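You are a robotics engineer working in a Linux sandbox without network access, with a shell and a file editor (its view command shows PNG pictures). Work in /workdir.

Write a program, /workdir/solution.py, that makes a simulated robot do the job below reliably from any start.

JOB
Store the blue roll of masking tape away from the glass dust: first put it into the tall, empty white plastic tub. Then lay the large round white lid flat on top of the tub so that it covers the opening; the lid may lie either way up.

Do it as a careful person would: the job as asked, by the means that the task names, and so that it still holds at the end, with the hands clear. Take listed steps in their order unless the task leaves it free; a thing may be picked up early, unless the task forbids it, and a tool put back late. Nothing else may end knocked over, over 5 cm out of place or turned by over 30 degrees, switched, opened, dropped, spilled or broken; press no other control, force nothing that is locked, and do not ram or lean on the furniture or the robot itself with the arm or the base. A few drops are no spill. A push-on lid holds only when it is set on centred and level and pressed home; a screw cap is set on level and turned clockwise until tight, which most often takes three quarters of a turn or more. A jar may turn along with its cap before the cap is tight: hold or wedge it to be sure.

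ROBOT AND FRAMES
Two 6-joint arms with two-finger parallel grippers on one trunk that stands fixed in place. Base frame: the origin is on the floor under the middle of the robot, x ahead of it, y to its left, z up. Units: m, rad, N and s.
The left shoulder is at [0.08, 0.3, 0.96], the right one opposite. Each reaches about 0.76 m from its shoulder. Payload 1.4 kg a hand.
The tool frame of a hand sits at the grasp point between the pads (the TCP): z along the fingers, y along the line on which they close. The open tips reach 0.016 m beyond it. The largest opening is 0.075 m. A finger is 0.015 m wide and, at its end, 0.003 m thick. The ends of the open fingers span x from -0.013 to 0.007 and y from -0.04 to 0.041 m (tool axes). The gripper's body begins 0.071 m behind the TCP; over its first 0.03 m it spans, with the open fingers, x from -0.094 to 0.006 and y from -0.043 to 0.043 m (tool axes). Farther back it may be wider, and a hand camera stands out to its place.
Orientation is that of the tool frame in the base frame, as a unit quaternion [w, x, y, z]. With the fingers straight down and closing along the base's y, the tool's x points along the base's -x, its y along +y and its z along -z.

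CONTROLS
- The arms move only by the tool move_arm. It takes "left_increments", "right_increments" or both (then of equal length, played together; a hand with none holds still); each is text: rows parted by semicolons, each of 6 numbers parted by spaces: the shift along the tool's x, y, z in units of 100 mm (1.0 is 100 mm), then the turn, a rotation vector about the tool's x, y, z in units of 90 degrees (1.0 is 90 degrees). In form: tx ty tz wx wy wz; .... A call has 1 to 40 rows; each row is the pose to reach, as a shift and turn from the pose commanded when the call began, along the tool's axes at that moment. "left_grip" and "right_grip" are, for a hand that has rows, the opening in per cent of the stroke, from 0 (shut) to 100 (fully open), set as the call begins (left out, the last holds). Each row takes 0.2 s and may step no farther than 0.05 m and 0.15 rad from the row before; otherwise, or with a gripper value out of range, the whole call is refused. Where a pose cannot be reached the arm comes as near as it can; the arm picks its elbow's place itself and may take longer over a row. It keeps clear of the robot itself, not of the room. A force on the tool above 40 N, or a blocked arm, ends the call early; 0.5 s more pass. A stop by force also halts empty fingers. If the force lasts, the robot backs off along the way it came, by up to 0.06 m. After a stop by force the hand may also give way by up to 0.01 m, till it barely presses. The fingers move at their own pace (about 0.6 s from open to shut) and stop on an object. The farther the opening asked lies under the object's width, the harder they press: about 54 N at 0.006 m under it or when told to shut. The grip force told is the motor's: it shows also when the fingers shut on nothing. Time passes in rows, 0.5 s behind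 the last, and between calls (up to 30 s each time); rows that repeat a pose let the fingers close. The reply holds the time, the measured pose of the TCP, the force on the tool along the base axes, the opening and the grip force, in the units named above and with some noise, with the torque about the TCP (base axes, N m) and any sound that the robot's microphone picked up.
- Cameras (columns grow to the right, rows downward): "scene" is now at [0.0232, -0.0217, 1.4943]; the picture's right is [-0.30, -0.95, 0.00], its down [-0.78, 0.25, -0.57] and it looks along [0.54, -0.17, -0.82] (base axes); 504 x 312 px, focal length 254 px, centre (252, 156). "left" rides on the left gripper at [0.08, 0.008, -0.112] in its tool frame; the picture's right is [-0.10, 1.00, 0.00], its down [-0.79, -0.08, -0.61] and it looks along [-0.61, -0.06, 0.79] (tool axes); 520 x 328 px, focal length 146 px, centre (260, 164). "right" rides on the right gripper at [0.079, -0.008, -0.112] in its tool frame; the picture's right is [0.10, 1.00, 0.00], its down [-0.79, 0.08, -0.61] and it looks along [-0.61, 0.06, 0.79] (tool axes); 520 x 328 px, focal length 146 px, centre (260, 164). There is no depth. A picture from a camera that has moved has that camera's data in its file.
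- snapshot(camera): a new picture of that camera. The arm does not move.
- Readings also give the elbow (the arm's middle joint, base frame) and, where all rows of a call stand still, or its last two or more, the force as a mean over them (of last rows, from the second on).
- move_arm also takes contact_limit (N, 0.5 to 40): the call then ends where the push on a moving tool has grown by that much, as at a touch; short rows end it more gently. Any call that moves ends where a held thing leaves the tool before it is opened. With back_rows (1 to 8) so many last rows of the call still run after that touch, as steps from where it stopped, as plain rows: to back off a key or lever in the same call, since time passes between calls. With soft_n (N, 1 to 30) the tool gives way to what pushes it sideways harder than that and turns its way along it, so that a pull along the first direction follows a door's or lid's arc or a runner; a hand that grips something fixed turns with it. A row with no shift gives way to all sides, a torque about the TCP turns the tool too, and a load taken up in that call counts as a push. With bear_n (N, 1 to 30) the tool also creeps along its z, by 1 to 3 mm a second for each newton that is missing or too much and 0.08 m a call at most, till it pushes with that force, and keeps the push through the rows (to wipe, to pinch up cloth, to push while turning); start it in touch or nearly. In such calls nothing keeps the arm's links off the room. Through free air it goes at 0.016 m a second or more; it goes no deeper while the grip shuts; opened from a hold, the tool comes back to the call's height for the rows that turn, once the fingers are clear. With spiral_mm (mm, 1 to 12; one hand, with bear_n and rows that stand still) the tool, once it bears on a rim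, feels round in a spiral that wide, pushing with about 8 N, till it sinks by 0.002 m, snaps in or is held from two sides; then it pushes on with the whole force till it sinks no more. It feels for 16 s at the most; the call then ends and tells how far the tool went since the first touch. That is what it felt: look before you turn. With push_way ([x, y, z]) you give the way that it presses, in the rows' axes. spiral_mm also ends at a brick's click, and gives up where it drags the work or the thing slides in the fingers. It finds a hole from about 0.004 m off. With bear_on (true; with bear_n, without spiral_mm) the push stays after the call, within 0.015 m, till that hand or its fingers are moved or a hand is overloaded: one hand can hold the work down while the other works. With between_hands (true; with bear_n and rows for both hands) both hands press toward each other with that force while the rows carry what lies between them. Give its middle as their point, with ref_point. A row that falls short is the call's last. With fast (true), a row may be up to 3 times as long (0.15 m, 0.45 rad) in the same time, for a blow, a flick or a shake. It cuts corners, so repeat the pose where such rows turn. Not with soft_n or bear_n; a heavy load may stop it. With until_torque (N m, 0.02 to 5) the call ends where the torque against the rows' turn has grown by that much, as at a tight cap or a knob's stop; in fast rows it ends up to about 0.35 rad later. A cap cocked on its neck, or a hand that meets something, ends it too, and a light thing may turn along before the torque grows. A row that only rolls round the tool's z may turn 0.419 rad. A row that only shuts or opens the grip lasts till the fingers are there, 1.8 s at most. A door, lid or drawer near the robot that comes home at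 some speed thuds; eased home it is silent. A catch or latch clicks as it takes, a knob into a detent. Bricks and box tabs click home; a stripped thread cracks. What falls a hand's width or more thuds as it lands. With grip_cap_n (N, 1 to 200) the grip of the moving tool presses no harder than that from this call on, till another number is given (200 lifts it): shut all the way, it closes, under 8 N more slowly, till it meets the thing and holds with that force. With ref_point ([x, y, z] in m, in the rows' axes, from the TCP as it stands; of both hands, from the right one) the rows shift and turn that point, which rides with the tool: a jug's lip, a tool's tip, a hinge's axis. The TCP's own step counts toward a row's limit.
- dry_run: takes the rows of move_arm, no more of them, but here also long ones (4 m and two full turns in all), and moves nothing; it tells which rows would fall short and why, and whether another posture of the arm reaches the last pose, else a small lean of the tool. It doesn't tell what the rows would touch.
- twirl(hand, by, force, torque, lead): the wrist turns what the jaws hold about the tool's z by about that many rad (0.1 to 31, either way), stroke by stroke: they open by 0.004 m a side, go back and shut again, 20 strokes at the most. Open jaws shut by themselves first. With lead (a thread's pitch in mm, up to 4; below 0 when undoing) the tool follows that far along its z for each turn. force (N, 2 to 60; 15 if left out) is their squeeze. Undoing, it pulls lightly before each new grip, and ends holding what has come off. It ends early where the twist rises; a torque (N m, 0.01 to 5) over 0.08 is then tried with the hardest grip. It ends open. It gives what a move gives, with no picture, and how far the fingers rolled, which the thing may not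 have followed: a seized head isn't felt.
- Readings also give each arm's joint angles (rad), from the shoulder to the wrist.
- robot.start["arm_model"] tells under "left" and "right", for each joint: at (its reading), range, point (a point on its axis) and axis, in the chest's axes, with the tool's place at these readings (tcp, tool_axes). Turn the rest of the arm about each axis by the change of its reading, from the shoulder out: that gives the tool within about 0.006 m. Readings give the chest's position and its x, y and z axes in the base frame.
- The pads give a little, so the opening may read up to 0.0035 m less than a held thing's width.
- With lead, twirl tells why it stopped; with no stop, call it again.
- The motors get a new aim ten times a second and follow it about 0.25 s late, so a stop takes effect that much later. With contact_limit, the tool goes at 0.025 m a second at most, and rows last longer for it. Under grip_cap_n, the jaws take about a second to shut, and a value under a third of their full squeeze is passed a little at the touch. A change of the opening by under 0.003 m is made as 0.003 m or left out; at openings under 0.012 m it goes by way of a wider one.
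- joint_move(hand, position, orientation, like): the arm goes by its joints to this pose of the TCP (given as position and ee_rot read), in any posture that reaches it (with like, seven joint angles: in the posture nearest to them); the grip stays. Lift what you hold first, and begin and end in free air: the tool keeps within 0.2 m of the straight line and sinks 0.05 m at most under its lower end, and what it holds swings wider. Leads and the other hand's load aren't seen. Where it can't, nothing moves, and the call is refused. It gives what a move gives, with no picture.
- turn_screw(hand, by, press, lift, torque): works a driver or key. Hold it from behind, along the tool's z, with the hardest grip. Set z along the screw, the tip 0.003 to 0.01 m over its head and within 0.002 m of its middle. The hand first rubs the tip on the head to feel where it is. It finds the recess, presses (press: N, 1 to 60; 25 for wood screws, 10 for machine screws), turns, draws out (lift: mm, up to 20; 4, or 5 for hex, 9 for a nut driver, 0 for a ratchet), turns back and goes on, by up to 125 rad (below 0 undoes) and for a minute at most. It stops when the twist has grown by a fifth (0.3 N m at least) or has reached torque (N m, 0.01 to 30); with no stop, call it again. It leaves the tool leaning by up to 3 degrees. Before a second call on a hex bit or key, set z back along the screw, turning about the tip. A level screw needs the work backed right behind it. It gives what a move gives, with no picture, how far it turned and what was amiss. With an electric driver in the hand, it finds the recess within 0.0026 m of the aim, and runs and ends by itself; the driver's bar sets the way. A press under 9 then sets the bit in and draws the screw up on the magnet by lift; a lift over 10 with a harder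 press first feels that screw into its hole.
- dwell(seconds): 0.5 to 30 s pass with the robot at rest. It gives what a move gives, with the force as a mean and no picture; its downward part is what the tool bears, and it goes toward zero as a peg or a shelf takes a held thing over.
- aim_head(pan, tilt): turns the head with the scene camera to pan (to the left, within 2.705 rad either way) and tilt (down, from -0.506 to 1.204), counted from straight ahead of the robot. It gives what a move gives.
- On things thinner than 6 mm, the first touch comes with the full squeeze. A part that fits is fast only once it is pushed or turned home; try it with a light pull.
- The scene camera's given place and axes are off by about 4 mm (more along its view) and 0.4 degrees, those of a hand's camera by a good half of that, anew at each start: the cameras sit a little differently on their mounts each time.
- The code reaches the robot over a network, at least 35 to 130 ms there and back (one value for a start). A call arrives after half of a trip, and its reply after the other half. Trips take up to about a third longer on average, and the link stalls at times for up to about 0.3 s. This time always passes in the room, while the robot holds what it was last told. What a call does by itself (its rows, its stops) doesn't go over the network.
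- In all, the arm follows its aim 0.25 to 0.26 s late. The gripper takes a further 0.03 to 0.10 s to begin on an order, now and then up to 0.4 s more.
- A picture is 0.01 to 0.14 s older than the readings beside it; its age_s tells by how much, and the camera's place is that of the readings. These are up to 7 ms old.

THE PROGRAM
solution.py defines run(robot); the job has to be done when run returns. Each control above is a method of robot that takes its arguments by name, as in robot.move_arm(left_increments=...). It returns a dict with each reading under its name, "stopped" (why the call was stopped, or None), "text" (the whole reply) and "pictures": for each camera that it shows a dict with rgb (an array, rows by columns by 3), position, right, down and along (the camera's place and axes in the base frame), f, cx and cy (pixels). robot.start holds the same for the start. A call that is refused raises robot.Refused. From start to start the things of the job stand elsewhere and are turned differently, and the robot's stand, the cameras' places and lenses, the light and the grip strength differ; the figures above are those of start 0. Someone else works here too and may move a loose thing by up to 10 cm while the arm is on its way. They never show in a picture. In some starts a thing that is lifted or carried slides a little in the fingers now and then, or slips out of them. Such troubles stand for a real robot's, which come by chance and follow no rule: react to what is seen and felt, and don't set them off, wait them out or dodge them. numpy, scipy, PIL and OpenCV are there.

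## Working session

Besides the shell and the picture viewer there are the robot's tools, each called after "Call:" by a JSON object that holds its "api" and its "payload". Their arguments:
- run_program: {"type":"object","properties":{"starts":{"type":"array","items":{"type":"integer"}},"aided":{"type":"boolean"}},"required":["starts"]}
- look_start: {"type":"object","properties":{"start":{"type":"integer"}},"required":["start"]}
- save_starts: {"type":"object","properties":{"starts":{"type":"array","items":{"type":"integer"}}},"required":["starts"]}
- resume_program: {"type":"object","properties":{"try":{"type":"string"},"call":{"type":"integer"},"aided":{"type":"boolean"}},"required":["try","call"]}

Start 0 reads:
t: 0.0
left_position: [0.3957, 0.3003, 0.8861]
left_ee_rot: [-0.003, 0.004, 1.0, 0.005]
left_ft_force: [-1.5, -1.2, -0.2]
left_torque: [0.0, 0.01, 0.0]
left_width: 0.075
left_gripper_force: 0.0
left_joint angles: [0.005, 0.466, 0.0, 1.625, 1.058, 1.581, -0.003]
left_elbow: [0.198, 0.2989, 1.1959]
right_position: [0.3064, -0.3004, 0.8845]
right_ee_rot: [0.003, -0.004, 1.0, -0.003]
right_ft_force: [-0.1, 0.4, -0.2]
right_torque: [0.01, 0.02, 0.03]
right_width: 0.075
right_gripper_force: 0.1
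right_joint angles: [0.003, 0.138, 0.0, 2.066, 0.934, 1.578, -0.005]
right_elbow: [0.1159, -0.3, 1.2219]
chest position: [-0.0002, 0.0, 0.9601]
chest axes: [[1.0, 0.0, 0.0], [0.0, 1.0, 0.0], [0.0, 0.0, 1.0]]
head pan, tilt: [-0.304, 0.965]
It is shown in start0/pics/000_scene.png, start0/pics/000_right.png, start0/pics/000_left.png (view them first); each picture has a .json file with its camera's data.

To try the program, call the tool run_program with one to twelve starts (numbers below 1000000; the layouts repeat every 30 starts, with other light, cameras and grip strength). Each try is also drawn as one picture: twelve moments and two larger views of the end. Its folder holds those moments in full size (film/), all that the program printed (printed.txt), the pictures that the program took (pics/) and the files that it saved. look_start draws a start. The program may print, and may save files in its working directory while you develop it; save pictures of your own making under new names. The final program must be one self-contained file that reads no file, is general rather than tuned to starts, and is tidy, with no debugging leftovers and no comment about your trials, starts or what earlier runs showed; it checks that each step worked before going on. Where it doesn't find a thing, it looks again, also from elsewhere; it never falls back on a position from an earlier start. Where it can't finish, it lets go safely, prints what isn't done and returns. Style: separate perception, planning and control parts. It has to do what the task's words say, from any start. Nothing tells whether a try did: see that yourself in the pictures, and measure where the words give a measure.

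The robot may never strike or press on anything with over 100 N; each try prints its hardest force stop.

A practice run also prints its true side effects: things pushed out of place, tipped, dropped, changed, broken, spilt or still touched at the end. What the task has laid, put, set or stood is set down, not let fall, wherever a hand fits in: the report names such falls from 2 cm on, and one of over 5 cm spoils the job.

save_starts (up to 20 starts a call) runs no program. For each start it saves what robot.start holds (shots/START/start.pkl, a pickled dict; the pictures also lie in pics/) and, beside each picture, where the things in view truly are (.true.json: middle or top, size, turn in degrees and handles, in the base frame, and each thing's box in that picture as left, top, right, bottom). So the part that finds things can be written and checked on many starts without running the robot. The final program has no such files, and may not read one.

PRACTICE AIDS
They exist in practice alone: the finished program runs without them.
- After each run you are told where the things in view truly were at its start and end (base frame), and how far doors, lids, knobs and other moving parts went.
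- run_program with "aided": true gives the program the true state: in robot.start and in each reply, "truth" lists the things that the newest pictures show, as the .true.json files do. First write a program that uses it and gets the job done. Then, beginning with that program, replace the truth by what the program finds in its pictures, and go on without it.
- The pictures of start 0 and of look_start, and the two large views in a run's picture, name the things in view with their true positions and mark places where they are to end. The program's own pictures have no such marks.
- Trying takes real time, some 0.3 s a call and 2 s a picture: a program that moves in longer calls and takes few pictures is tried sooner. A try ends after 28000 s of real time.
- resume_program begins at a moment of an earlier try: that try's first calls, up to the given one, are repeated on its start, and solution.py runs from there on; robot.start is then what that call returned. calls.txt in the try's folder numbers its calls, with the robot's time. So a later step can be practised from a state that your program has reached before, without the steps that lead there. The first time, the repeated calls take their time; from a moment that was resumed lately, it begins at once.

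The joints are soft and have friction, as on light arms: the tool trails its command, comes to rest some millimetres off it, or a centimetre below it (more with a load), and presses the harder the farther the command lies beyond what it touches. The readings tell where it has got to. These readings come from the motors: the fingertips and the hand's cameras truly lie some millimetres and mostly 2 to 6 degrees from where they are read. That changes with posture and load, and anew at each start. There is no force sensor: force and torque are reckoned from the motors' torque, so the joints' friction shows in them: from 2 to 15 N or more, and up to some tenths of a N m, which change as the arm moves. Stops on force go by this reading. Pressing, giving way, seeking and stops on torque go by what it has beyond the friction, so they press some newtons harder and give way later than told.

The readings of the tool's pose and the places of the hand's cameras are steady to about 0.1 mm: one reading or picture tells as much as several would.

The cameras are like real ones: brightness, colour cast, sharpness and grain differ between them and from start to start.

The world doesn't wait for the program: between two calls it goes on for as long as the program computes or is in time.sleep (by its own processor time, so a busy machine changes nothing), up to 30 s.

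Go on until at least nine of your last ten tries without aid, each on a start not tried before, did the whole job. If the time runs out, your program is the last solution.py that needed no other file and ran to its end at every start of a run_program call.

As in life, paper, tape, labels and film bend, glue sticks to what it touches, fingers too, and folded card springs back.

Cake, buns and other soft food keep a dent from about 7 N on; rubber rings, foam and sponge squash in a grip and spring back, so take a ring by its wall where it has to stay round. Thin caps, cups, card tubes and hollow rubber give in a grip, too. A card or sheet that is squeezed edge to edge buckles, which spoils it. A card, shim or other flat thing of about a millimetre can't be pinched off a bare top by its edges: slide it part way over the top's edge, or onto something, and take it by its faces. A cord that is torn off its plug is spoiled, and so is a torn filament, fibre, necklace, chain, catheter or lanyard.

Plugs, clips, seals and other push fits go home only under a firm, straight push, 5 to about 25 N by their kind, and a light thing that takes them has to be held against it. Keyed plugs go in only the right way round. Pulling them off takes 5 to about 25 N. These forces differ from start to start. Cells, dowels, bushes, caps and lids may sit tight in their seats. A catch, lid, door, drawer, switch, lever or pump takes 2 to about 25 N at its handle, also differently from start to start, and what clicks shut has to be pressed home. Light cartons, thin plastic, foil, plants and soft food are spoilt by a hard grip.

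```bash
cd /workdir; ls -laR . | head -50; cat start0/pics/*.json; nproc; free -g; python3 -V; pip list 2>/dev/null | head -50
```

```text
.:
total 16
drwxr-xr-x  4 agent agent 4096 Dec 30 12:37 .
drwxr-xr-x 22 root  root  4096 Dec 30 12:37 ..
drwxr-xr-x  2 agent agent 4096 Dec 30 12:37 pics
drwxr-xr-x  3 agent agent 4096 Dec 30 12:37 start0

./pics:
total 8
drwxr-xr-x 2 agent agent 4096 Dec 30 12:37 .
drwxr-xr-x 4 agent agent 4096 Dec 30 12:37 ..

./start0:
total 12
drwxr-xr-x 3 agent agent 4096 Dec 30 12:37 .
drwxr-xr-x 4 agent agent 4096 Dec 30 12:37 ..
drwxr-xr-x 2 agent agent 4096 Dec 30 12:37 pics

./start0/pics:
total 732
drwxr-xr-x 2 agent agent   4096 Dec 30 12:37 .
drwxr-xr-x 3 agent agent   4096 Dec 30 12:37 ..
-rw-r--r-- 1 agent agent    199 Jan  1  1970 000_left.json
-rw-r--r-- 1 agent agent 233822 Jan  1  1970 000_left.png
-rw-r--r-- 1 agent agent    198 Jan  1  1970 000_right.json
-rw-r--r-- 1 agent agent 235241 Jan  1  1970 000_right.png
-rw-r--r-- 1 agent agent    197 Jan  1  1970 000_scene.json
-rw-r--r-- 1 agent agent 252106 Jan  1  1970 000_scene.png
{"position": [0.3162, 0.3082, 0.9995], "right": [0.1042, 0.9945, 0.0093], "down": [0.7903, -0.0886, 0.6063], "along": [0.6038, -0.0559, -0.7952], "f": 146.1, "cx": 260.0, "cy": 164.0, "age_s": 0.093}{"position": [0.226, -0.3077, 0.9966], "right": [-0.1077, 0.9941, -0.008], "down": [0.7838, 0.0898, 0.6144], "along": [0.6116, 0.0599, -0.7889], "f": 146.1, "cx": 260.0, "cy": 164.0, "age_s": 0.067}{"position": [0.0232, -0.0217, 1.4943], "right": [-0.2993, -0.9542, 0.0], "down": [-0.784, 0.2459, -0.57], "along": [0.5438, -0.1706, -0.8217], "f": 253.9, "cx": 252.0, "cy": 156.0, "age_s": 0.068}2
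               total        used        free      shared  buff/cache   available
Mem:               3           0           3           0           0           3
Swap:              0           0           0
Python 3.13.15
```

View /workdir/start0/pics/000_scene.png

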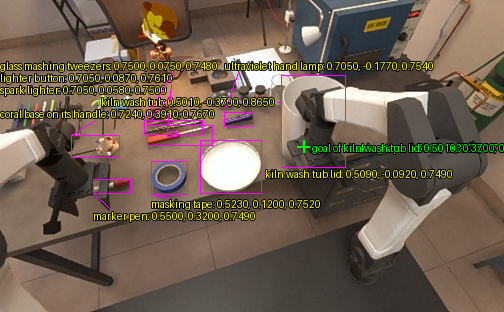

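View /workdir/start0/pics/000_right.png

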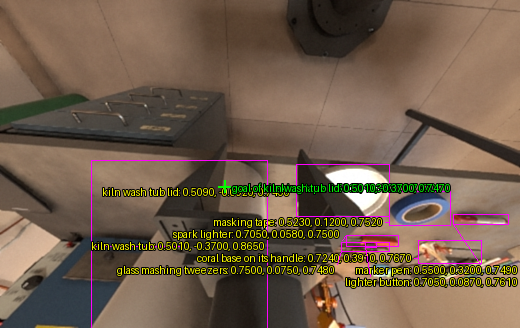

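View /workdir/start0/pics/000_left.png

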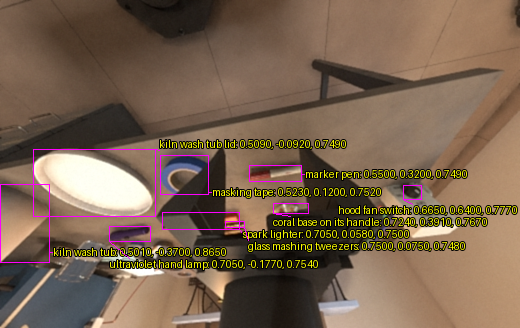

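Call:
{"api": "save_starts", "payload": {"starts": [0,1,2,3,4,5,6,7,8,9,10,11,12,13,14,15,16,17,18,19]}}

```text
shots/0: start.pkl, pics/000_scene.true.json, pics/000_right.true.json, pics/000_left.true.json
shots/1: start.pkl, pics/000_scene.true.json, pics/000_right.true.json, pics/000_left.true.json
shots/2: start.pkl, pics/000_scene.true.json, pics/000_right.true.json, pics/000_left.true.json
shots/3: start.pkl, pics/000_scene.true.json, pics/000_right.true.json, pics/000_left.true.json
shots/4: start.pkl, pics/000_scene.true.json, pics/000_right.true.json, pics/000_left.true.json
shots/5: start.pkl, pics/000_scene.true.json, pics/000_right.true.json, pics/000_left.true.json
shots/6: start.pkl, pics/000_scene.true.json, pics/000_right.true.json, pics/000_left.true.json
shots/7: start.pkl, pics/000_scene.true.json, pics/000_right.true.json, pics/000_left.true.json
shots/8: start.pkl, pics/000_scene.true.json, pics/000_right.true.json, pics/000_left.true.json
shots/9: start.pkl, pics/000_scene.true.json, pics/000_right.true.json, pics/000_left.true.json
shots/10: start.pkl, pics/000_scene.true.json, pics/000_right.true.json, pics/000_left.true.json
shots/11: start.pkl, pics/000_scene.true.json, pics/000_right.true.json, pics/000_left.true.json
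shots/12: start.pkl, pics/000_scene.true.json, pics/000_right.true.json, pics/000_left.true.json
shots/13: start.pkl, pics/000_scene.true.json, pics/000_right.true.json, pics/000_left.true.json
shots/14: start.pkl, pics/000_scene.true.json, pics/000_right.true.json, pics/000_left.true.json
shots/15: start.pkl, pics/000_scene.true.json, pics/000_right.true.json, pics/000_left.true.json
shots/16: start.pkl, pics/000_scene.true.json, pics/000_right.true.json, pics/000_left.true.json
shots/17: start.pkl, pics/000_scene.true.json, pics/000_right.true.json, pics/000_left.true.json
shots/18: start.pkl, pics/000_scene.true.json, pics/000_right.true.json, pics/000_left.true.json
shots/19: start.pkl, pics/000_scene.true.json, pics/000_right.true.json, pics/000_left.true.json
```

```bash
cd /workdir; ls; python3 -c "import numpy, scipy, cv2, PIL; print(numpy.__version__, scipy.__version__, cv2.__version__, PIL.__version__)"; python3 -c "import matplotlib; print(matplotlib.__version__)"; python3 -c "import sklearn"; python3 -c "import torch"
```

```text
pics
shots
start0
2.3.5 1.16.1 4.12.0 12.3.0Traceback (most recent call last):
  File "<string>", line 1, in <module>
    import matplotlib; print(matplotlib.__version__)
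    ^^^^^^^^^^^^^^^^^
ModuleNotFoundError: No module named 'matplotlib'
Traceback (most recent call last):
  File "<string>", line 1, in <module>
    import sklearn
ModuleNotFoundError: No module named 'sklearn'
Traceback (most recent call last):
  File "<string>", line 1, in <module>
    import torch
ModuleNotFoundError: No module named 'torch'
```

```bash
cd /workdir; cat shots/0/pics/000_scene.true.json; echo; ls shots/0/pics; python3 -c "
import pickle
s=pickle.load(open('shots/0/start.pkl','rb'))
for k,v in s.items():
    if k=='pictures':
        for c,p in v.items(): print(c,{a:(b if a!='rgb' else b.shape) for a,b in p.items()})
    else: print(k,':',v)
"
```

```text
{"time_s": 0.0, "things": [{"name": "masking tape", "centre": [0.523, 0.12, 0.752], "size": [0.112, 0.112, 0.025], "yaw": -109.0, "tilt": 0, "foot_top_z": [0.74, 0.765], "box": [151, 161, 187, 194]}, {"name": "kiln wash tub", "centre": [0.501, -0.37, 0.865], "size": [0.2, 0.195, 0.25], "yaw": 2.0, "tilt": 0, "foot_top_z": [0.74, 0.99], "box": [281, 75, 345, 167]}, {"name": "kiln wash tub lid", "centre": [0.509, -0.092, 0.749], "size": [0.212, 0.212, 0.018], "yaw": -83.0, "tilt": 0, "foot_top_z": [0.74, 0.758], "box": [200, 140, 261, 193]}, {"name": "marker pen", "centre": [0.55, 0.32, 0.749], "size": [0.135, 0.02, 0.018], "yaw": -90.0, "tilt": 0, "foot_top_z": [0.74, 0.758], "box": [93, 179, 130, 193]}, {"name": "coral base on its handle", "centre": [0.724, 0.391, 0.767], "size": [0.213, 0.079, 0.055], "yaw": -90.0, "tilt": 0, "foot_top_z": [0.74, 0.795], "box": [71, 135, 119, 157]}, {"name": "spark lighter", "centre": [0.705, 0.058, 0.75], "size": [0.245, 0.028, 0.02], "yaw": -90.0, "tilt": 0, "foot_top_z": [0.74, 0.76], "box": [147, 125, 212, 145]}, {"name": "lighter button", "centre": [0.705, 0.087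, 0.761], "moves": "slides", "axis": [0.0, 0.0, -1.0], "now": -0.0, "shut_open": [0.0, 0.006], "box": [167, 131, 176, 136]}, {"name": "ultraviolet hand lamp", "centre": [0.705, -0.177, 0.754], "size": [0.115, 0.03, 0.03], "yaw": -90.0, "tilt": 2, "foot_top_z": [0.737, 0.771], "box": [224, 112, 253, 126]}, {"name": "glass mashing tweezers", "centre": [0.75, 0.075, 0.748], "size": [0.221, 0.014, 0.016], "yaw": -90.0, "tilt": 0, "foot_top_z": [0.74, 0.756], "box": [144, 120, 202, 134]}, {"name": "hood fan switch", "centre": [0.665, 0.64, 0.777], "handles": [[0.662, 0.64, 0.777]], "moves": "turns", "axis": [1.0, 0.0, 0.0], "pivot": [0.674, 0.64, 0.777], "now": 0.0, "shut_open": [0.0, 90.0]}]}
000_left.json
000_left.png
000_left.true.json
000_right.json
000_right.png
000_right.true.json
000_scene.json
000_scene.png
000_scene.true.json
stopped : None
text : t: 0.0
left_position: [0.3957, 0.3003, 0.8861]
left_ee_rot: [-0.003, 0.004, 1.0, 0.005]
left_ft_force: [-1.5, -1.2, -0.2]
left_torque: [0.0, 0.01, 0.0]
left_width: 0.075
left_gripper_force: 0.0
left_joint angles: [0.005, 0.466, 0.0, 1.625, 1.058, 1.581, -0.003]
left_elbow: [0.198, 0.2989, 1.1959]
right_position: [0.3064, -0.3004, 0.8845]
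right_ee_rot: [0.003, -0.004, 1.0, -0.003]
right_ft_force: [-0.1, 0.4, -0.2]
right_torque: [0.01, 0.02, 0.03]
right_width: 0.075
right_gripper_force: 0.1
right_joint angles: [0.003, 0.138, 0.0, 2.066, 0.934, 1.578, -0.005]
right_elbow: [0.1159, -0.3, 1.2219]
chest position: [-0.0002, 0.0, 0.9601]
chest axes: [[1.0, 0.0, 0.0], [0.0, 1.0, 0.0], [0.0, 0.0, 1.0]]
head pan, tilt: [-0.304, 0.965]
t : 0.0
left_position : [0.3957, 0.3003, 0.8861]
left_ee_rot : [-0.003, 0.004, 1.0, 0.005]
left_ft_force : [-1.5, -1.2, -0.2]
left_torque : [0.0, 0.01, 0.0]
left_width : 0.075
left_gripper_force : 0.0
left_joint angles : [0.005, 0.466, 0.0, 1.625, 1.058, 1.581, -0.003]
left_elbow : [0.198, 0.2989, 1.1959]
right_position : [0.3064, -0.3004, 0.8845]
right_ee_rot : [0.003, -0.004, 1.0, -0.003]
right_ft_force : [-0.1, 0.4, -0.2]
right_torque : [0.01, 0.02, 0.03]
right_width : 0.075
right_gripper_force : 0.1
right_joint angles : [0.003, 0.138, 0.0, 2.066, 0.934, 1.578, -0.005]
right_elbow : [0.1159, -0.3, 1.2219]
chest position : [-0.0002, 0.0, 0.9601]
chest axes : [[1.0, 0.0, 0.0], [0.0, 1.0, 0.0], [0.0, 0.0, 1.0]]
head pan, tilt : [-0.304, 0.965]
scene {'position': array([ 0.0232, -0.0217,  1.4943]), 'right': array([-0.2993, -0.9542,  0.    ]), 'down': array([-0.784 ,  0.2459, -0.57  ]), 'along': array([ 0.5438, -0.1706, -0.8217]), 'f': 253.9, 'cx': 252.0, 'cy': 156.0, 'age_s': 0.068, 'rgb': (312, 504, 3)}
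right {'position': array([ 0.226 , -0.3077,  0.9966]), 'right': array([-0.1077,  0.9941, -0.008 ]), 'down': array([0.7838, 0.0898, 0.6144]), 'along': array([ 0.6116,  0.0599, -0.7889]), 'f': 146.1, 'cx': 260.0, 'cy': 164.0, 'age_s': 0.067, 'rgb': (328, 520, 3)}
left {'position': array([0.3162, 0.3082, 0.9995]), 'right': array([0.1042, 0.9945, 0.0093]), 'down': array([ 0.7903, -0.0886,  0.6063]), 'along': array([ 0.6038, -0.0559, -0.7952]), 'f': 146.1, 'cx': 260.0, 'cy': 164.0, 'age_s': 0.093, 'rgb': (328, 520, 3)}
arm_model : {'left': {'at': [0.00454, 0.4653, 0.0, 1.62455, 1.05697, 1.58092, -0.00384], 'range': [[-2.58309, 3.01942], [-1.53589, 2.05949], [0.0, 0.0], [0.03491, 3.05433], [-1.53589, 1.53589], [0.03491, 3.10669], [-2.05949, 2.05949]], 'point': [[0.06, 0.3, -0.0409], [0.08, 0.2999, 0.0], [0.08, 0.2999, 0.0], [0.1985, 0.2994, 0.2359], [0.4409, 0.2983, 0.1665], [0.4801, 0.2981, 0.0923], [0.4404, 0.2987, 0.0572]], 'axis': [[0.0, 0.0, -1.0], [0.0045, 1.0, 0.0], [0.0, 0.0, 0.0], [0.0045, 1.0, 0.0], [0.0045, 1.0, 0.0], [1.0, -0.0045, -0.0052], [0.0051, -0.0101, 0.9999]], 'slides': [False, False, False, False, False, False, False], 'tcp': [0.3957, 0.3004, -0.0736], 'tool_axes': [[-1.0, 0.0083, 0.0052], [0.0083, 0.9999, 0.0101], [-0.0051, 0.0101, -0.9999]]}, 'right': {'at': [0.00436, 0.13736, 0.0, 2.06612, 0.93323, 1.57813, -0.00454], 'range': [[-2.58309, 3.01942], [-1.53589, 2.05949], [0.0, 0.0], [0.03491, 3.05433], [-1.53589, 1.53589], [0.03491, 3.10669], [-2.05949, 2.05949]], 'point': [[0.06, -0.3, -0.0409], [0.08, -0.2999, 0.0], [0.08, -0.2999, 0.0], [0.1161, -0.2997, 0.2615], [0.3492, -0.2987, 0.1651], [0.3891, -0.2986, 0.0913], [0.3497, -0.299, 0.0558]], 'axis': [[0.0, 0.0, 1.0], [-0.0043, 1.0, 0.0], [0.0, 0.0, 0.0], [-0.0043, 1.0, 0.0], [-0.0043, 1.0, 0.0], [-1.0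, -0.0043, -0.005], [0.005, -0.0074, -1.0]], 'slides': [False, False, False, False, False, False, False], 'tcp': [0.3064, -0.3004, -0.0755], 'tool_axes': [[-1.0, -0.0088, -0.0049], [-0.0088, 0.9999, -0.0074], [0.005, -0.0074, -1.0]]}}
```

```bash
cd /workdir; python3 -c "
from PIL import Image
for k in range(0,20,10):
  pass
W=Image.new('RGB',(504*4,312*5))
for i in range(20):
    W.paste(Image.open(f'shots/{i}/pics/000_scene.png'),((i%4)*504,(i//4)*312))
W.save('pics/m.png')
"
```

```text
(no output)
```

View /workdir/pics/m.png

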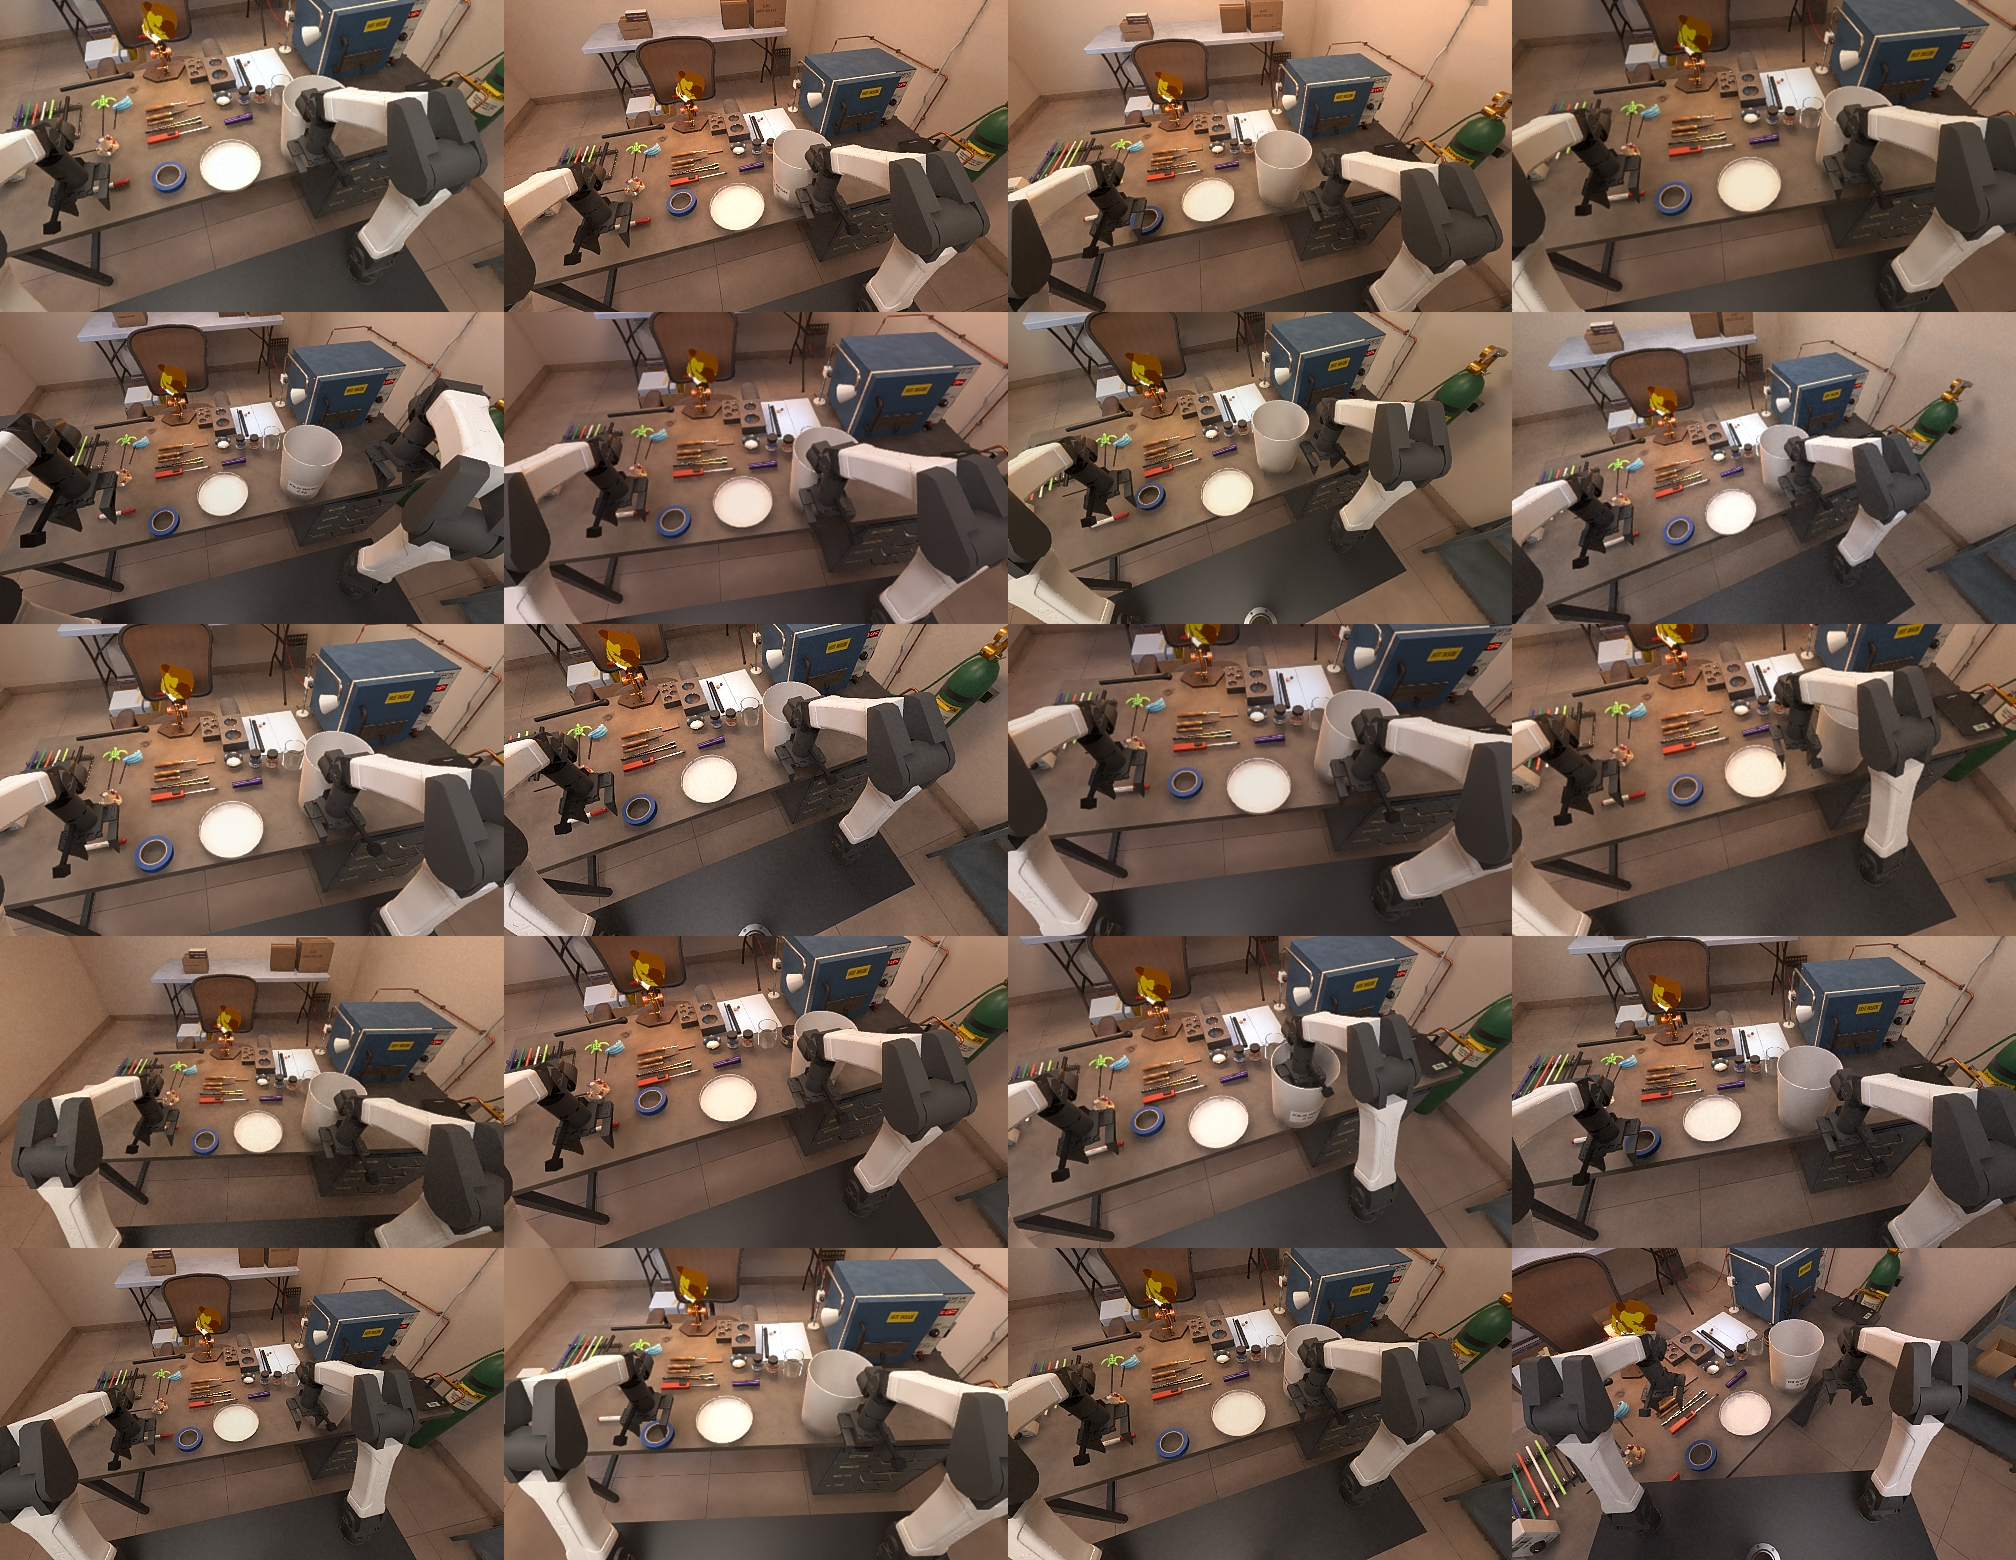

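Call:
{"api": "save_starts", "payload": {"starts": [20,21,22,23,24,25,26,27,28,29]}}

```text
shots/20: start.pkl, pics/000_scene.true.json, pics/000_right.true.json, pics/000_left.true.json
shots/21: start.pkl, pics/000_scene.true.json, pics/000_right.true.json, pics/000_left.true.json
shots/22: start.pkl, pics/000_scene.true.json, pics/000_right.true.json, pics/000_left.true.json
shots/23: start.pkl, pics/000_scene.true.json, pics/000_right.true.json, pics/000_left.true.json
shots/24: start.pkl, pics/000_scene.true.json, pics/000_right.true.json, pics/000_left.true.json
shots/25: start.pkl, pics/000_scene.true.json, pics/000_right.true.json, pics/000_left.true.json
shots/26: start.pkl, pics/000_scene.true.json, pics/000_right.true.json, pics/000_left.true.json
shots/27: start.pkl, pics/000_scene.true.json, pics/000_right.true.json, pics/000_left.true.json
shots/28: start.pkl, pics/000_scene.true.json, pics/000_right.true.json, pics/000_left.true.json
shots/29: start.pkl, pics/000_scene.true.json, pics/000_right.true.json, pics/000_left.true.json
```

```bash
cd /workdir; cat > tab.py <<'E'
import pickle, json, numpy as np, os
for i in range(30):
    if not os.path.exists(f'shots/{i}'): continue
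    s=pickle.load(open(f'shots/{i}/start.pkl','rb'))
    T={}
    for c in ['scene','left','right']:
        for t in json.load(open(f'shots/{i}/pics/000_{c}.true.json'))['things']: T[t['name']]=t
    f=lambda n:(T[n]['centre'],T[n]['size'],T[n]['foot_top_z']) if n in T else None
    print(i,'tape',f('masking tape'),'lid',f('kiln wash tub lid'),'tub',f('kiln wash tub'),T['kiln wash tub']['yaw'], T['spark lighter']['yaw'])
    print('    L',s['left_position'],'R',s['right_position'],s['right_ee_rot'],'chest',s['chest position'],'head',s['head pan, tilt'],'f',s['pictures']['scene']['f'],s['pictures']['left']['f'],s['pictures']['right']['f'],s['pictures']['scene']['position'])
E
python3 tab.py
```

```text
0 tape ([0.523, 0.12, 0.752], [0.112, 0.112, 0.025], [0.74, 0.765]) lid ([0.509, -0.092, 0.749], [0.212, 0.212, 0.018], [0.74, 0.758]) tub ([0.501, -0.37, 0.865], [0.2, 0.195, 0.25], [0.74, 0.99]) 2.0 -90.0
    L [0.3957, 0.3003, 0.8861] R [0.3064, -0.3004, 0.8845] [0.003, -0.004, 1.0, -0.003] chest [-0.0002, 0.0, 0.9601] head [-0.304, 0.965] f 253.9 146.1 146.1 [ 0.0232 -0.0217  1.4943]
1 tape ([0.595, 0.135, 0.752], [0.112, 0.112, 0.025], [0.74, 0.765]) lid ([0.525, -0.074, 0.749], [0.212, 0.212, 0.018], [0.74, 0.758]) tub ([0.536, -0.317, 0.865], [0.2, 0.195, 0.25], [0.74, 0.99]) -170.0 -90.0
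    L [0.3991, 0.3009, 0.885] R [0.3068, -0.3002, 0.8847] [0.003, 0.0, 1.0, 0.003] chest [0.0001, 0.0001, 0.96] head [-0.267, 0.78] f 223.1 146.1 146.1 [ 0.0336 -0.0218  1.5086]
2 tape ([0.541, 0.301, 0.752], [0.112, 0.112, 0.025], [0.74, 0.765]) lid ([0.588, 0.068, 0.749], [0.212, 0.212, 0.018], [0.74, 0.758]) tub ([0.569, -0.227, 0.865], [0.2, 0.195, 0.25], [0.74, 0.99]) -25.0 -90.0
    L [0.3979, 0.2996, 0.8857] R [0.3056, -0.2997, 0.8846] [0.001, -0.001, 1.0, 0.004] chest [-0.0001, -0.0, 0.9599] head [-0.229, 0.777] f 218.9 146.1 146.1 [ 0.0344 -0.0187  1.5088]
3 tape ([0.462, 0.206, 0.752], [0.112, 0.112, 0.025], [0.74, 0.765]) lid ([0.475, -0.043, 0.749], [0.212, 0.212, 0.018], [0.74, 0.758]) tub ([0.522, -0.381, 0.865], [0.2, 0.195, 0.25], [0.74, 0.99]) 1.0 -90.0
    L [0.3985, 0.3007, 0.8857] R [0.3065, -0.3022, 0.8847] [0.003, -0.001, 1.0, -0.004] chest [0.0, 0.0001, 0.96] head [-0.183, 0.923] f 254.4 146.1 146.1 [ 0.0277 -0.0136  1.4973]Traceback (most recent call last):
  File "/workdir/tab.py", line 9, in <module>
    print(i,'tape',f('masking tape'),'lid',f('kiln wash tub lid'),'tub',f('kiln wash tub'),T['kiln wash tub']['yaw'], T['spark lighter']['yaw'])
                                                                                                                      ~^^^^^^^^^^^^^^^^^
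KeyError: 'spark lighter'
```

```bash
cd /workdir; cat > tab.py <<'E'
import pickle, json, numpy as np, os
for i in range(30):
    if not os.path.exists(f'shots/{i}'): continue
    s=pickle.load(open(f'shots/{i}/start.pkl','rb'))
    T={}
    for c in ['scene','left','right']:
        for t in json.load(open(f'shots/{i}/pics/000_{c}.true.json'))['things']: T[t['name']]=t
    f=lambda n:(T[n]['centre'],T[n]['size'][::2]) if n in T else None
    print(i,'tape',f('masking tape'),'lid',f('kiln wash tub lid'),'tub',f('kiln wash tub'), T.get('glass mashing tweezers',{}).get('yaw'))
    print('    L',s['left_position'],'R',s['right_position'],np.round(s['right_ee_rot'],2),'chest',np.round(s['chest position'],2),'f',s['pictures']['scene']['f'],s['pictures']['left']['f'],s['pictures']['right']['f'])
E
python3 tab.py
python3 -c "
from PIL import Image
W=Image.new('RGB',(504*4,312*3))
for i in range(10):
    W.paste(Image.open(f'shots/{i+20}/pics/000_scene.png'),((i%4)*504,(i//4)*312))
W.save('pics/m.png')
"
```

```text
0 tape ([0.523, 0.12, 0.752], [0.112, 0.025]) lid ([0.509, -0.092, 0.749], [0.212, 0.018]) tub ([0.501, -0.37, 0.865], [0.2, 0.25]) -90.0
    L [0.3957, 0.3003, 0.8861] R [0.3064, -0.3004, 0.8845] [ 0. -0.  1. -0.] chest [-0.    0.    0.96] f 253.9 146.1 146.1
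1 tape ([0.595, 0.135, 0.752], [0.112, 0.025]) lid ([0.525, -0.074, 0.749], [0.212, 0.018]) tub ([0.536, -0.317, 0.865], [0.2, 0.25]) -90.0
    L [0.3991, 0.3009, 0.885] R [0.3068, -0.3002, 0.8847] [0. 0. 1. 0.] chest [0.   0.   0.96] f 223.1 146.1 146.1
2 tape ([0.541, 0.301, 0.752], [0.112, 0.025]) lid ([0.588, 0.068, 0.749], [0.212, 0.018]) tub ([0.569, -0.227, 0.865], [0.2, 0.25]) -90.0
    L [0.3979, 0.2996, 0.8857] R [0.3056, -0.2997, 0.8846] [ 0. -0.  1.  0.] chest [-0.   -0.    0.96] f 218.9 146.1 146.1
3 tape ([0.462, 0.206, 0.752], [0.112, 0.025]) lid ([0.475, -0.043, 0.749], [0.212, 0.018]) tub ([0.522, -0.381, 0.865], [0.2, 0.25]) -90.0
    L [0.3985, 0.3007, 0.8857] R [0.3065, -0.3022, 0.8847] [ 0. -0.  1. -0.] chest [0.   0.   0.96] f 254.4 146.1 146.1
4 tape ([0.421, 0.235, 0.752], [0.112, 0.025]) lid ([0.497, -0.003, 0.749], [0.212, 0.018]) tub ([0.473, -0.338, 0.865], [0.2, 0.25]) None
    L [0.3067, 0.3002, 1.033] R [0.2369, -0.4629, 1.0346] [ 0.  0.  1. -0.] chest [ 0.   -0.    0.96] f 205.0 146.1 146.1
5 tape ([0.45, 0.211, 0.752], [0.112, 0.025]) lid ([0.5, -0.03, 0.749], [0.212, 0.018]) tub ([0.493, -0.289, 0.865], [0.2, 0.25]) -90.0
    L [0.3971, 0.2972, 0.8849] R [0.3005, -0.2461, 0.8842] [ 0.  0.  1. -0.] chest [-0.   -0.    0.96] f 241.5 146.1 146.1
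6 tape ([0.493, 0.265, 0.752], [0.112, 0.025]) lid ([0.402, -0.031, 0.749], [0.212, 0.018]) tub ([0.48, -0.282, 0.865], [0.2, 0.25]) -90.0
    L [0.3984, 0.3033, 0.8845] R [0.2925, -0.377, 0.8846] [ 0.  0.  1. -0.] chest [ 0.   -0.    0.96] f 199.2 146.1 146.1
7 tape ([0.449, 0.153, 0.752], [0.112, 0.025]) lid ([0.453, -0.061, 0.749], [0.212, 0.018]) tub ([0.529, -0.334, 0.865], [0.2, 0.25]) -90.0
    L [0.3977, 0.3031, 0.885] R [0.3057, -0.3019, 0.8841] [ 0. -0.  1. -0.] chest [0.   0.   0.96] f 195.7 146.1 146.1
8 tape ([0.435, 0.209, 0.752], [0.112, 0.025]) lid ([0.475, -0.038, 0.749], [0.212, 0.018]) tub ([0.515, -0.376, 0.865], [0.2, 0.25]) -90.0
    L [0.394, 0.3021, 0.8871] R [0.3048, -0.3005, 0.8841] [-0. -0.  1. -0.] chest [-0.   -0.    0.96] f 254.9 146.1 146.1
9 tape ([0.455, 0.24, 0.752], [0.112, 0.025]) lid ([0.492, -0.023, 0.749], [0.212, 0.018]) tub ([0.522, -0.356, 0.865], [0.2, 0.25]) -90.0
    L [0.3995, 0.3006, 0.8846] R [0.3053, -0.3, 0.8844] [ 0. -0.  1.  0.] chest [ 0.   -0.    0.96] f 223.5 146.1 146.1
10 tape ([0.499, 0.18, 0.752], [0.112, 0.025]) lid ([0.463, -0.063, 0.749], [0.212, 0.018]) tub ([0.51, -0.352, 0.865], [0.2, 0.25]) -90.0
    L [0.3971, 0.3001, 0.8849] R [0.3023, -0.3017, 0.8843] [-0.01 -0.    1.   -0.  ] chest [ 0.   -0.    0.96] f 254.2 146.1 146.1
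11 tape ([0.473, 0.119, 0.752], [0.112, 0.025]) lid ([0.482, -0.124, 0.749], [0.212, 0.018]) tub ([0.469, -0.425, 0.865], [0.2, 0.25]) -90.0
    L [0.3982, 0.3025, 0.8864] R [0.388, -0.2237, 0.8848] [ 0. -0.  1. -0.] chest [-0.    0.    0.96] f 250.5 146.1 146.1
12 tape ([0.475, 0.172, 0.752], [0.112, 0.025]) lid ([0.522, -0.052, 0.749], [0.212, 0.018]) tub ([0.526, -0.332, 0.865], [0.2, 0.25]) -90.0
    L [0.3977, 0.2976, 0.8846] R [0.3046, -0.3003, 0.8842] [-0. -0.  1. -0.] chest [0.   0.   0.96] f 200.5 146.1 146.1
13 tape ([0.61, 0.186, 0.752], [0.112, 0.025]) lid ([0.537, -0.088, 0.749], [0.212, 0.018]) tub ([0.522, -0.427, 0.865], [0.2, 0.25]) -90.0
    L [0.398, 0.3014, 0.8858] R [0.3062, -0.3025, 0.8846] [ 0. -0.  1. -0.] chest [-0.    0.    0.96] f 240.8 146.1 146.1
14 tape ([0.559, 0.217, 0.752], [0.112, 0.025]) lid ([0.478, -0.023, 0.749], [0.212, 0.018]) tub ([0.442, -0.307, 0.865], [0.2, 0.25]) -90.0
    L [0.3966, 0.3005, 0.886] R [0.3987, -0.3002, 0.8853] [0. 0. 1. 0.] chest [-0.   -0.    0.96] f 236.6 146.1 146.1
15 tape ([0.548, 0.297, 0.752], [0.112, 0.025]) lid ([0.608, 0.058, 0.749], [0.212, 0.018]) tub ([0.563, -0.271, 0.865], [0.2, 0.25]) -90.0
    L [0.3971, 0.2991, 0.8849] R [0.3046, -0.302, 0.8841] [-0.  0.  1. -0.] chest [-0.    0.    0.96] f 247.5 146.1 146.1
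16 tape ([0.511, 0.176, 0.752], [0.112, 0.025]) lid ([0.562, -0.037, 0.749], [0.212, 0.018]) tub ([0.531, -0.453, 0.865], [0.2, 0.25]) -90.0
    L [0.3966, 0.3028, 0.8868] R [0.3976, -0.2979, 0.8855] [ 0. -0.  1.  0.] chest [-0.   -0.    0.96] f 196.5 146.1 146.1
17 tape ([0.472, 0.343, 0.752], [0.112, 0.025]) lid ([0.532, 0.106, 0.749], [0.212, 0.018]) tub ([0.526, -0.272, 0.865], [0.2, 0.25]) -90.0
    L [0.397, 0.3027, 0.886] R [0.3078, -0.3028, 0.8847] [ 0.  0.  1. -0.] chest [-0.   -0.    0.96] f 237.0 146.1 146.1
18 tape ([0.424, 0.173, 0.752], [0.112, 0.025]) lid ([0.476, -0.088, 0.749], [0.212, 0.018]) tub ([0.511, -0.384, 0.865], [0.2, 0.25]) -90.0
    L [0.3978, 0.2971, 0.885] R [0.3054, -0.3003, 0.8844] [ 0. -0.  1. -0.] chest [0.   0.   0.96] f 218.8 146.1 146.1
19 tape ([0.272, 0.211, 0.752], [0.112, 0.025]) lid ([0.445, 0.049, 0.749], [0.212, 0.018]) tub ([0.617, -0.154, 0.865], [0.2, 0.25]) -45.0
    L [0.397, 0.3006, 0.8852] R [0.3982, -0.301, 0.8842] [0. 0. 1. 0.] chest [0.   0.   0.96] f 204.7 146.1 146.1
20 tape ([0.553, 0.19, 0.752], [0.112, 0.025]) lid ([0.521, -0.089, 0.749], [0.212, 0.018]) tub ([0.565, -0.359, 0.865], [0.2, 0.25]) -90.0
    L [0.3982, 0.2996, 0.8855] R [0.3065, -0.2994, 0.8845] [ 0. -0.  1.  0.] chest [ 0.   -0.    0.96] f 244.1 146.1 146.1
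21 tape ([0.222, 0.477, 0.752], [0.112, 0.025]) lid ([0.351, 0.273, 0.749], [0.212, 0.018]) tub ([0.593, 0.046, 0.865], [0.2, 0.25]) -45.0
    L [0.205, 0.6214, 0.8837] R [0.3967, -0.3012, 0.8843] [-0. -0.  1. -0.] chest [-0.    0.    0.96] f 242.4 146.1 146.1
22 tape ([0.555, 0.135, 0.752], [0.112, 0.025]) lid ([0.501, -0.108, 0.749], [0.212, 0.018]) tub ([0.443, -0.474, 0.865], [0.2, 0.25]) -90.0
    L [0.3981, 0.3031, 0.8861] R [0.3958, -0.2995, 0.885] [-0. -0.  1.  0.] chest [ 0.   -0.    0.96] f 247.5 146.1 146.1
23 tape ([0.463, 0.245, 0.752], [0.112, 0.025]) lid ([0.477, 0.001, 0.749], [0.212, 0.018]) tub ([0.495, -0.289, 0.865], [0.2, 0.25]) -90.0
    L [0.3983, 0.3025, 0.8849] R [0.301, -0.2439, 0.8845] [0. 0. 1. 0.] chest [0.   0.   0.96] f 236.7 146.1 146.1
24 tape ([0.537, 0.174, 0.752], [0.112, 0.025]) lid ([0.506, -0.057, 0.749], [0.212, 0.018]) tub ([0.539, -0.408, 0.865], [0.2, 0.25]) -90.0
    L [0.3969, 0.2968, 0.8851] R [0.307, -0.2982, 0.8845] [ 0. -0.  1.  0.] chest [ 0.   -0.    0.96] f 211.1 146.1 146.1
25 tape ([0.521, 0.281, 0.752], [0.112, 0.025]) lid ([0.51, 0.038, 0.749], [0.212, 0.018]) tub ([0.535, -0.278, 0.865], [0.2, 0.25]) -90.0
    L [0.3985, 0.2996, 0.8854] R [0.3069, -0.3003, 0.8844] [ 0. -0.  1. -0.] chest [-0.    0.    0.96] f 216.7 146.1 146.1
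26 tape ([0.515, 0.158, 0.752], [0.112, 0.025]) lid ([0.486, -0.061, 0.749], [0.212, 0.018]) tub ([0.457, -0.44, 0.865], [0.2, 0.25]) -90.0
    L [0.3973, 0.3005, 0.8842] R [0.3059, -0.3008, 0.8744] [0. 0. 1. 0.] chest [-0.   -0.    0.96] f 198.2 146.1 146.1
27 tape ([0.533, 0.227, 0.752], [0.112, 0.025]) lid ([0.489, -0.014, 0.749], [0.212, 0.018]) tub ([0.483, -0.316, 0.865], [0.2, 0.25]) None
    L [0.3062, 0.3012, 1.0313] R [0.2435, -0.4685, 1.0334] [ 0.01  0.    1.   -0.02] chest [0.   0.   0.96] f 187.1 146.1 146.1
28 tape ([0.495, 0.082, 0.752], [0.112, 0.025]) lid ([0.532, -0.13, 0.749], [0.212, 0.018]) tub ([0.55, -0.412, 0.865], [0.2, 0.25]) -90.0
    L [0.3959, 0.2994, 0.887] R [0.3058, -0.3021, 0.8846] [ 0.  0.  1. -0.] chest [-0.    0.    0.96] f 242.4 146.1 146.1
29 tape ([0.537, 0.248, 0.752], [0.112, 0.025]) lid ([0.494, 0.046, 0.749], [0.212, 0.018]) tub ([0.508, -0.291, 0.865], [0.2, 0.25]) -90.0
    L [0.399, 0.2997, 0.8849] R [0.3078, -0.3, 0.885] [ 0. -0.  1. -0.] chest [-0.   -0.    0.96] f 233.4 146.1 146.1
```

View /workdir/pics/m.png

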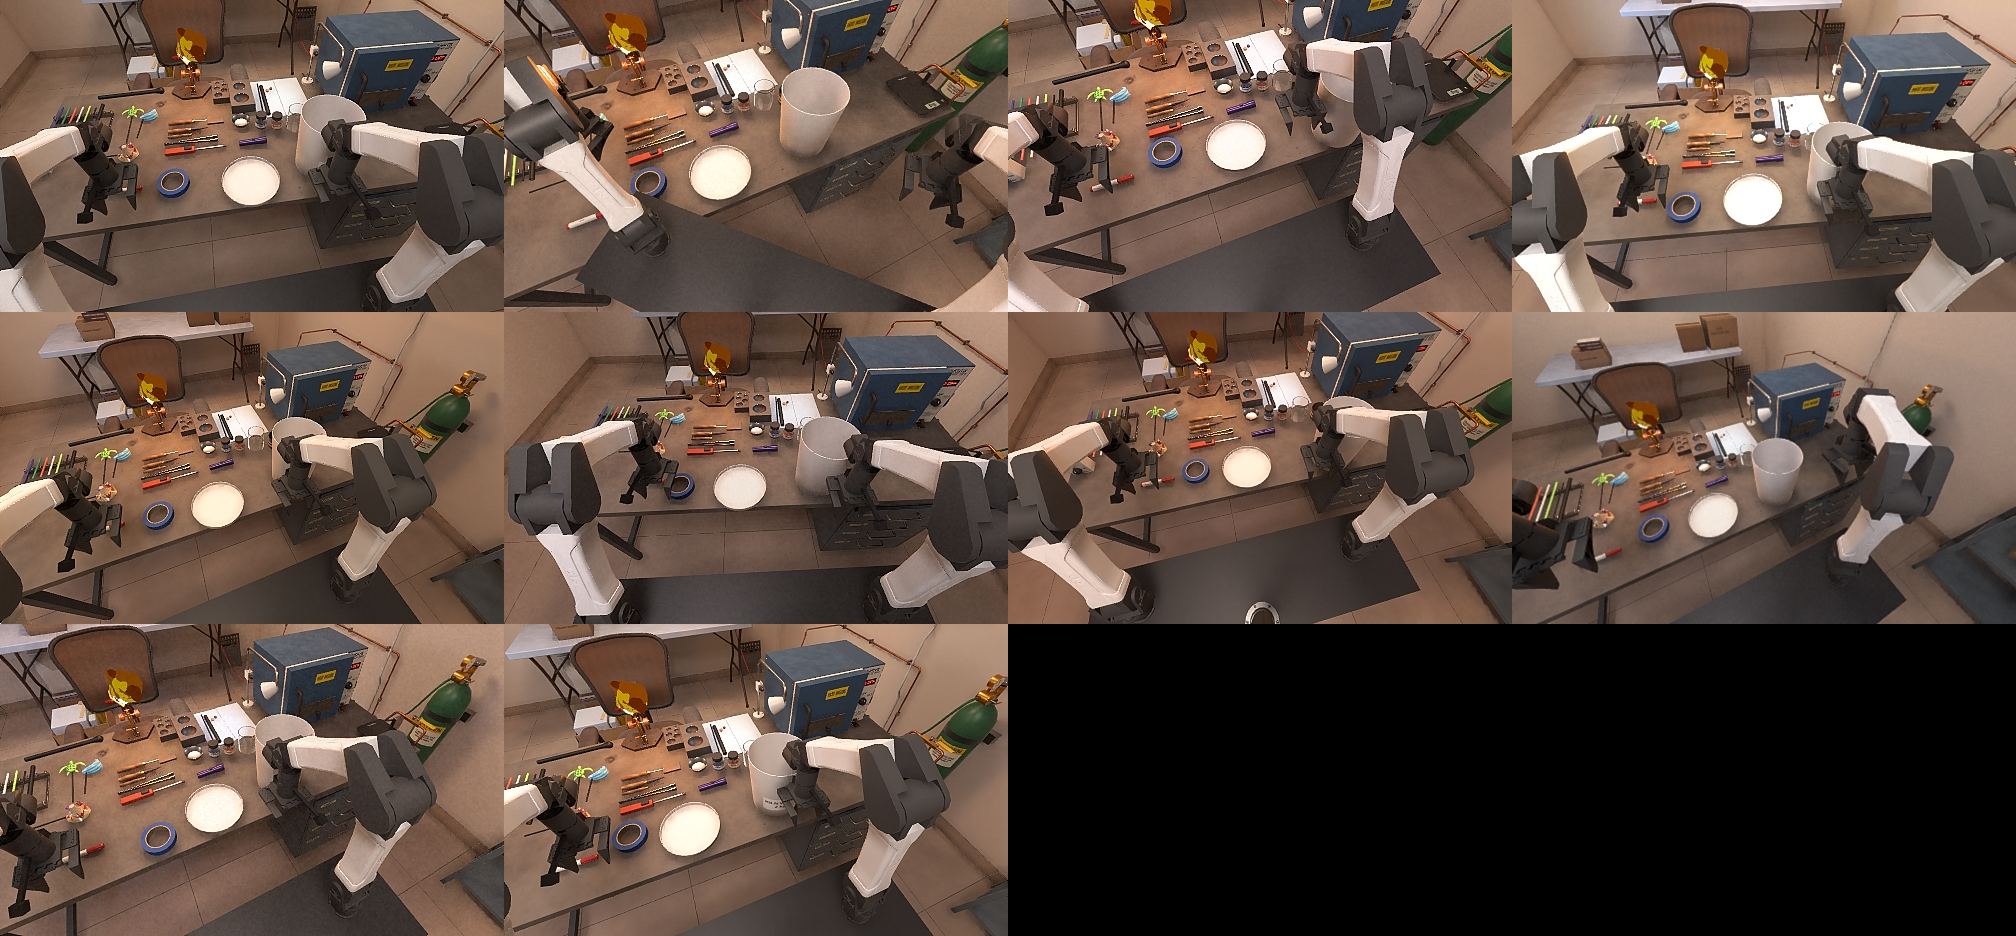

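```bash
cd /workdir; python3 -c "
from PIL import Image
W=Image.new('RGB',(1600,1200))
W.paste(Image.open('shots/14/pics/000_scene.png').crop((230,50,430,200)).resize((800,600),Image.LANCZOS),(0,0))
W.paste(Image.open('shots/0/pics/000_scene.png').crop((0,100,200,250)).resize((800,600),Image.LANCZOS),(800,0))
W.paste(Image.open('shots/21/pics/000_scene.png').crop((170,55,370,205)).resize((800,600),Image.LANCZOS),(0,600))
W.paste(Image.open('shots/8/pics/000_scene.png').crop((120,150,420,375)).resize((800,600),Image.LANCZOS),(800,600))
W.save('pics/m.png')
W=Image.new('RGB',(2080,1312))
W.paste(Image.open('shots/14/pics/000_right.png').resize((1040,656),Image.LANCZOS),(0,0))
W.paste(Image.open('shots/0/pics/000_left.png').resize((1040,656),Image.LANCZOS),(1040,0))
W.paste(Image.open('shots/4/pics/000_right.png').resize((1040,656),Image.LANCZOS),(0,656))
W.paste(Image.open('shots/17/pics/000_left.png').resize((1040,656),Image.LANCZOS),(1040,656))
W.save('pics/m2.png')
"
```

```text
(no output)
```

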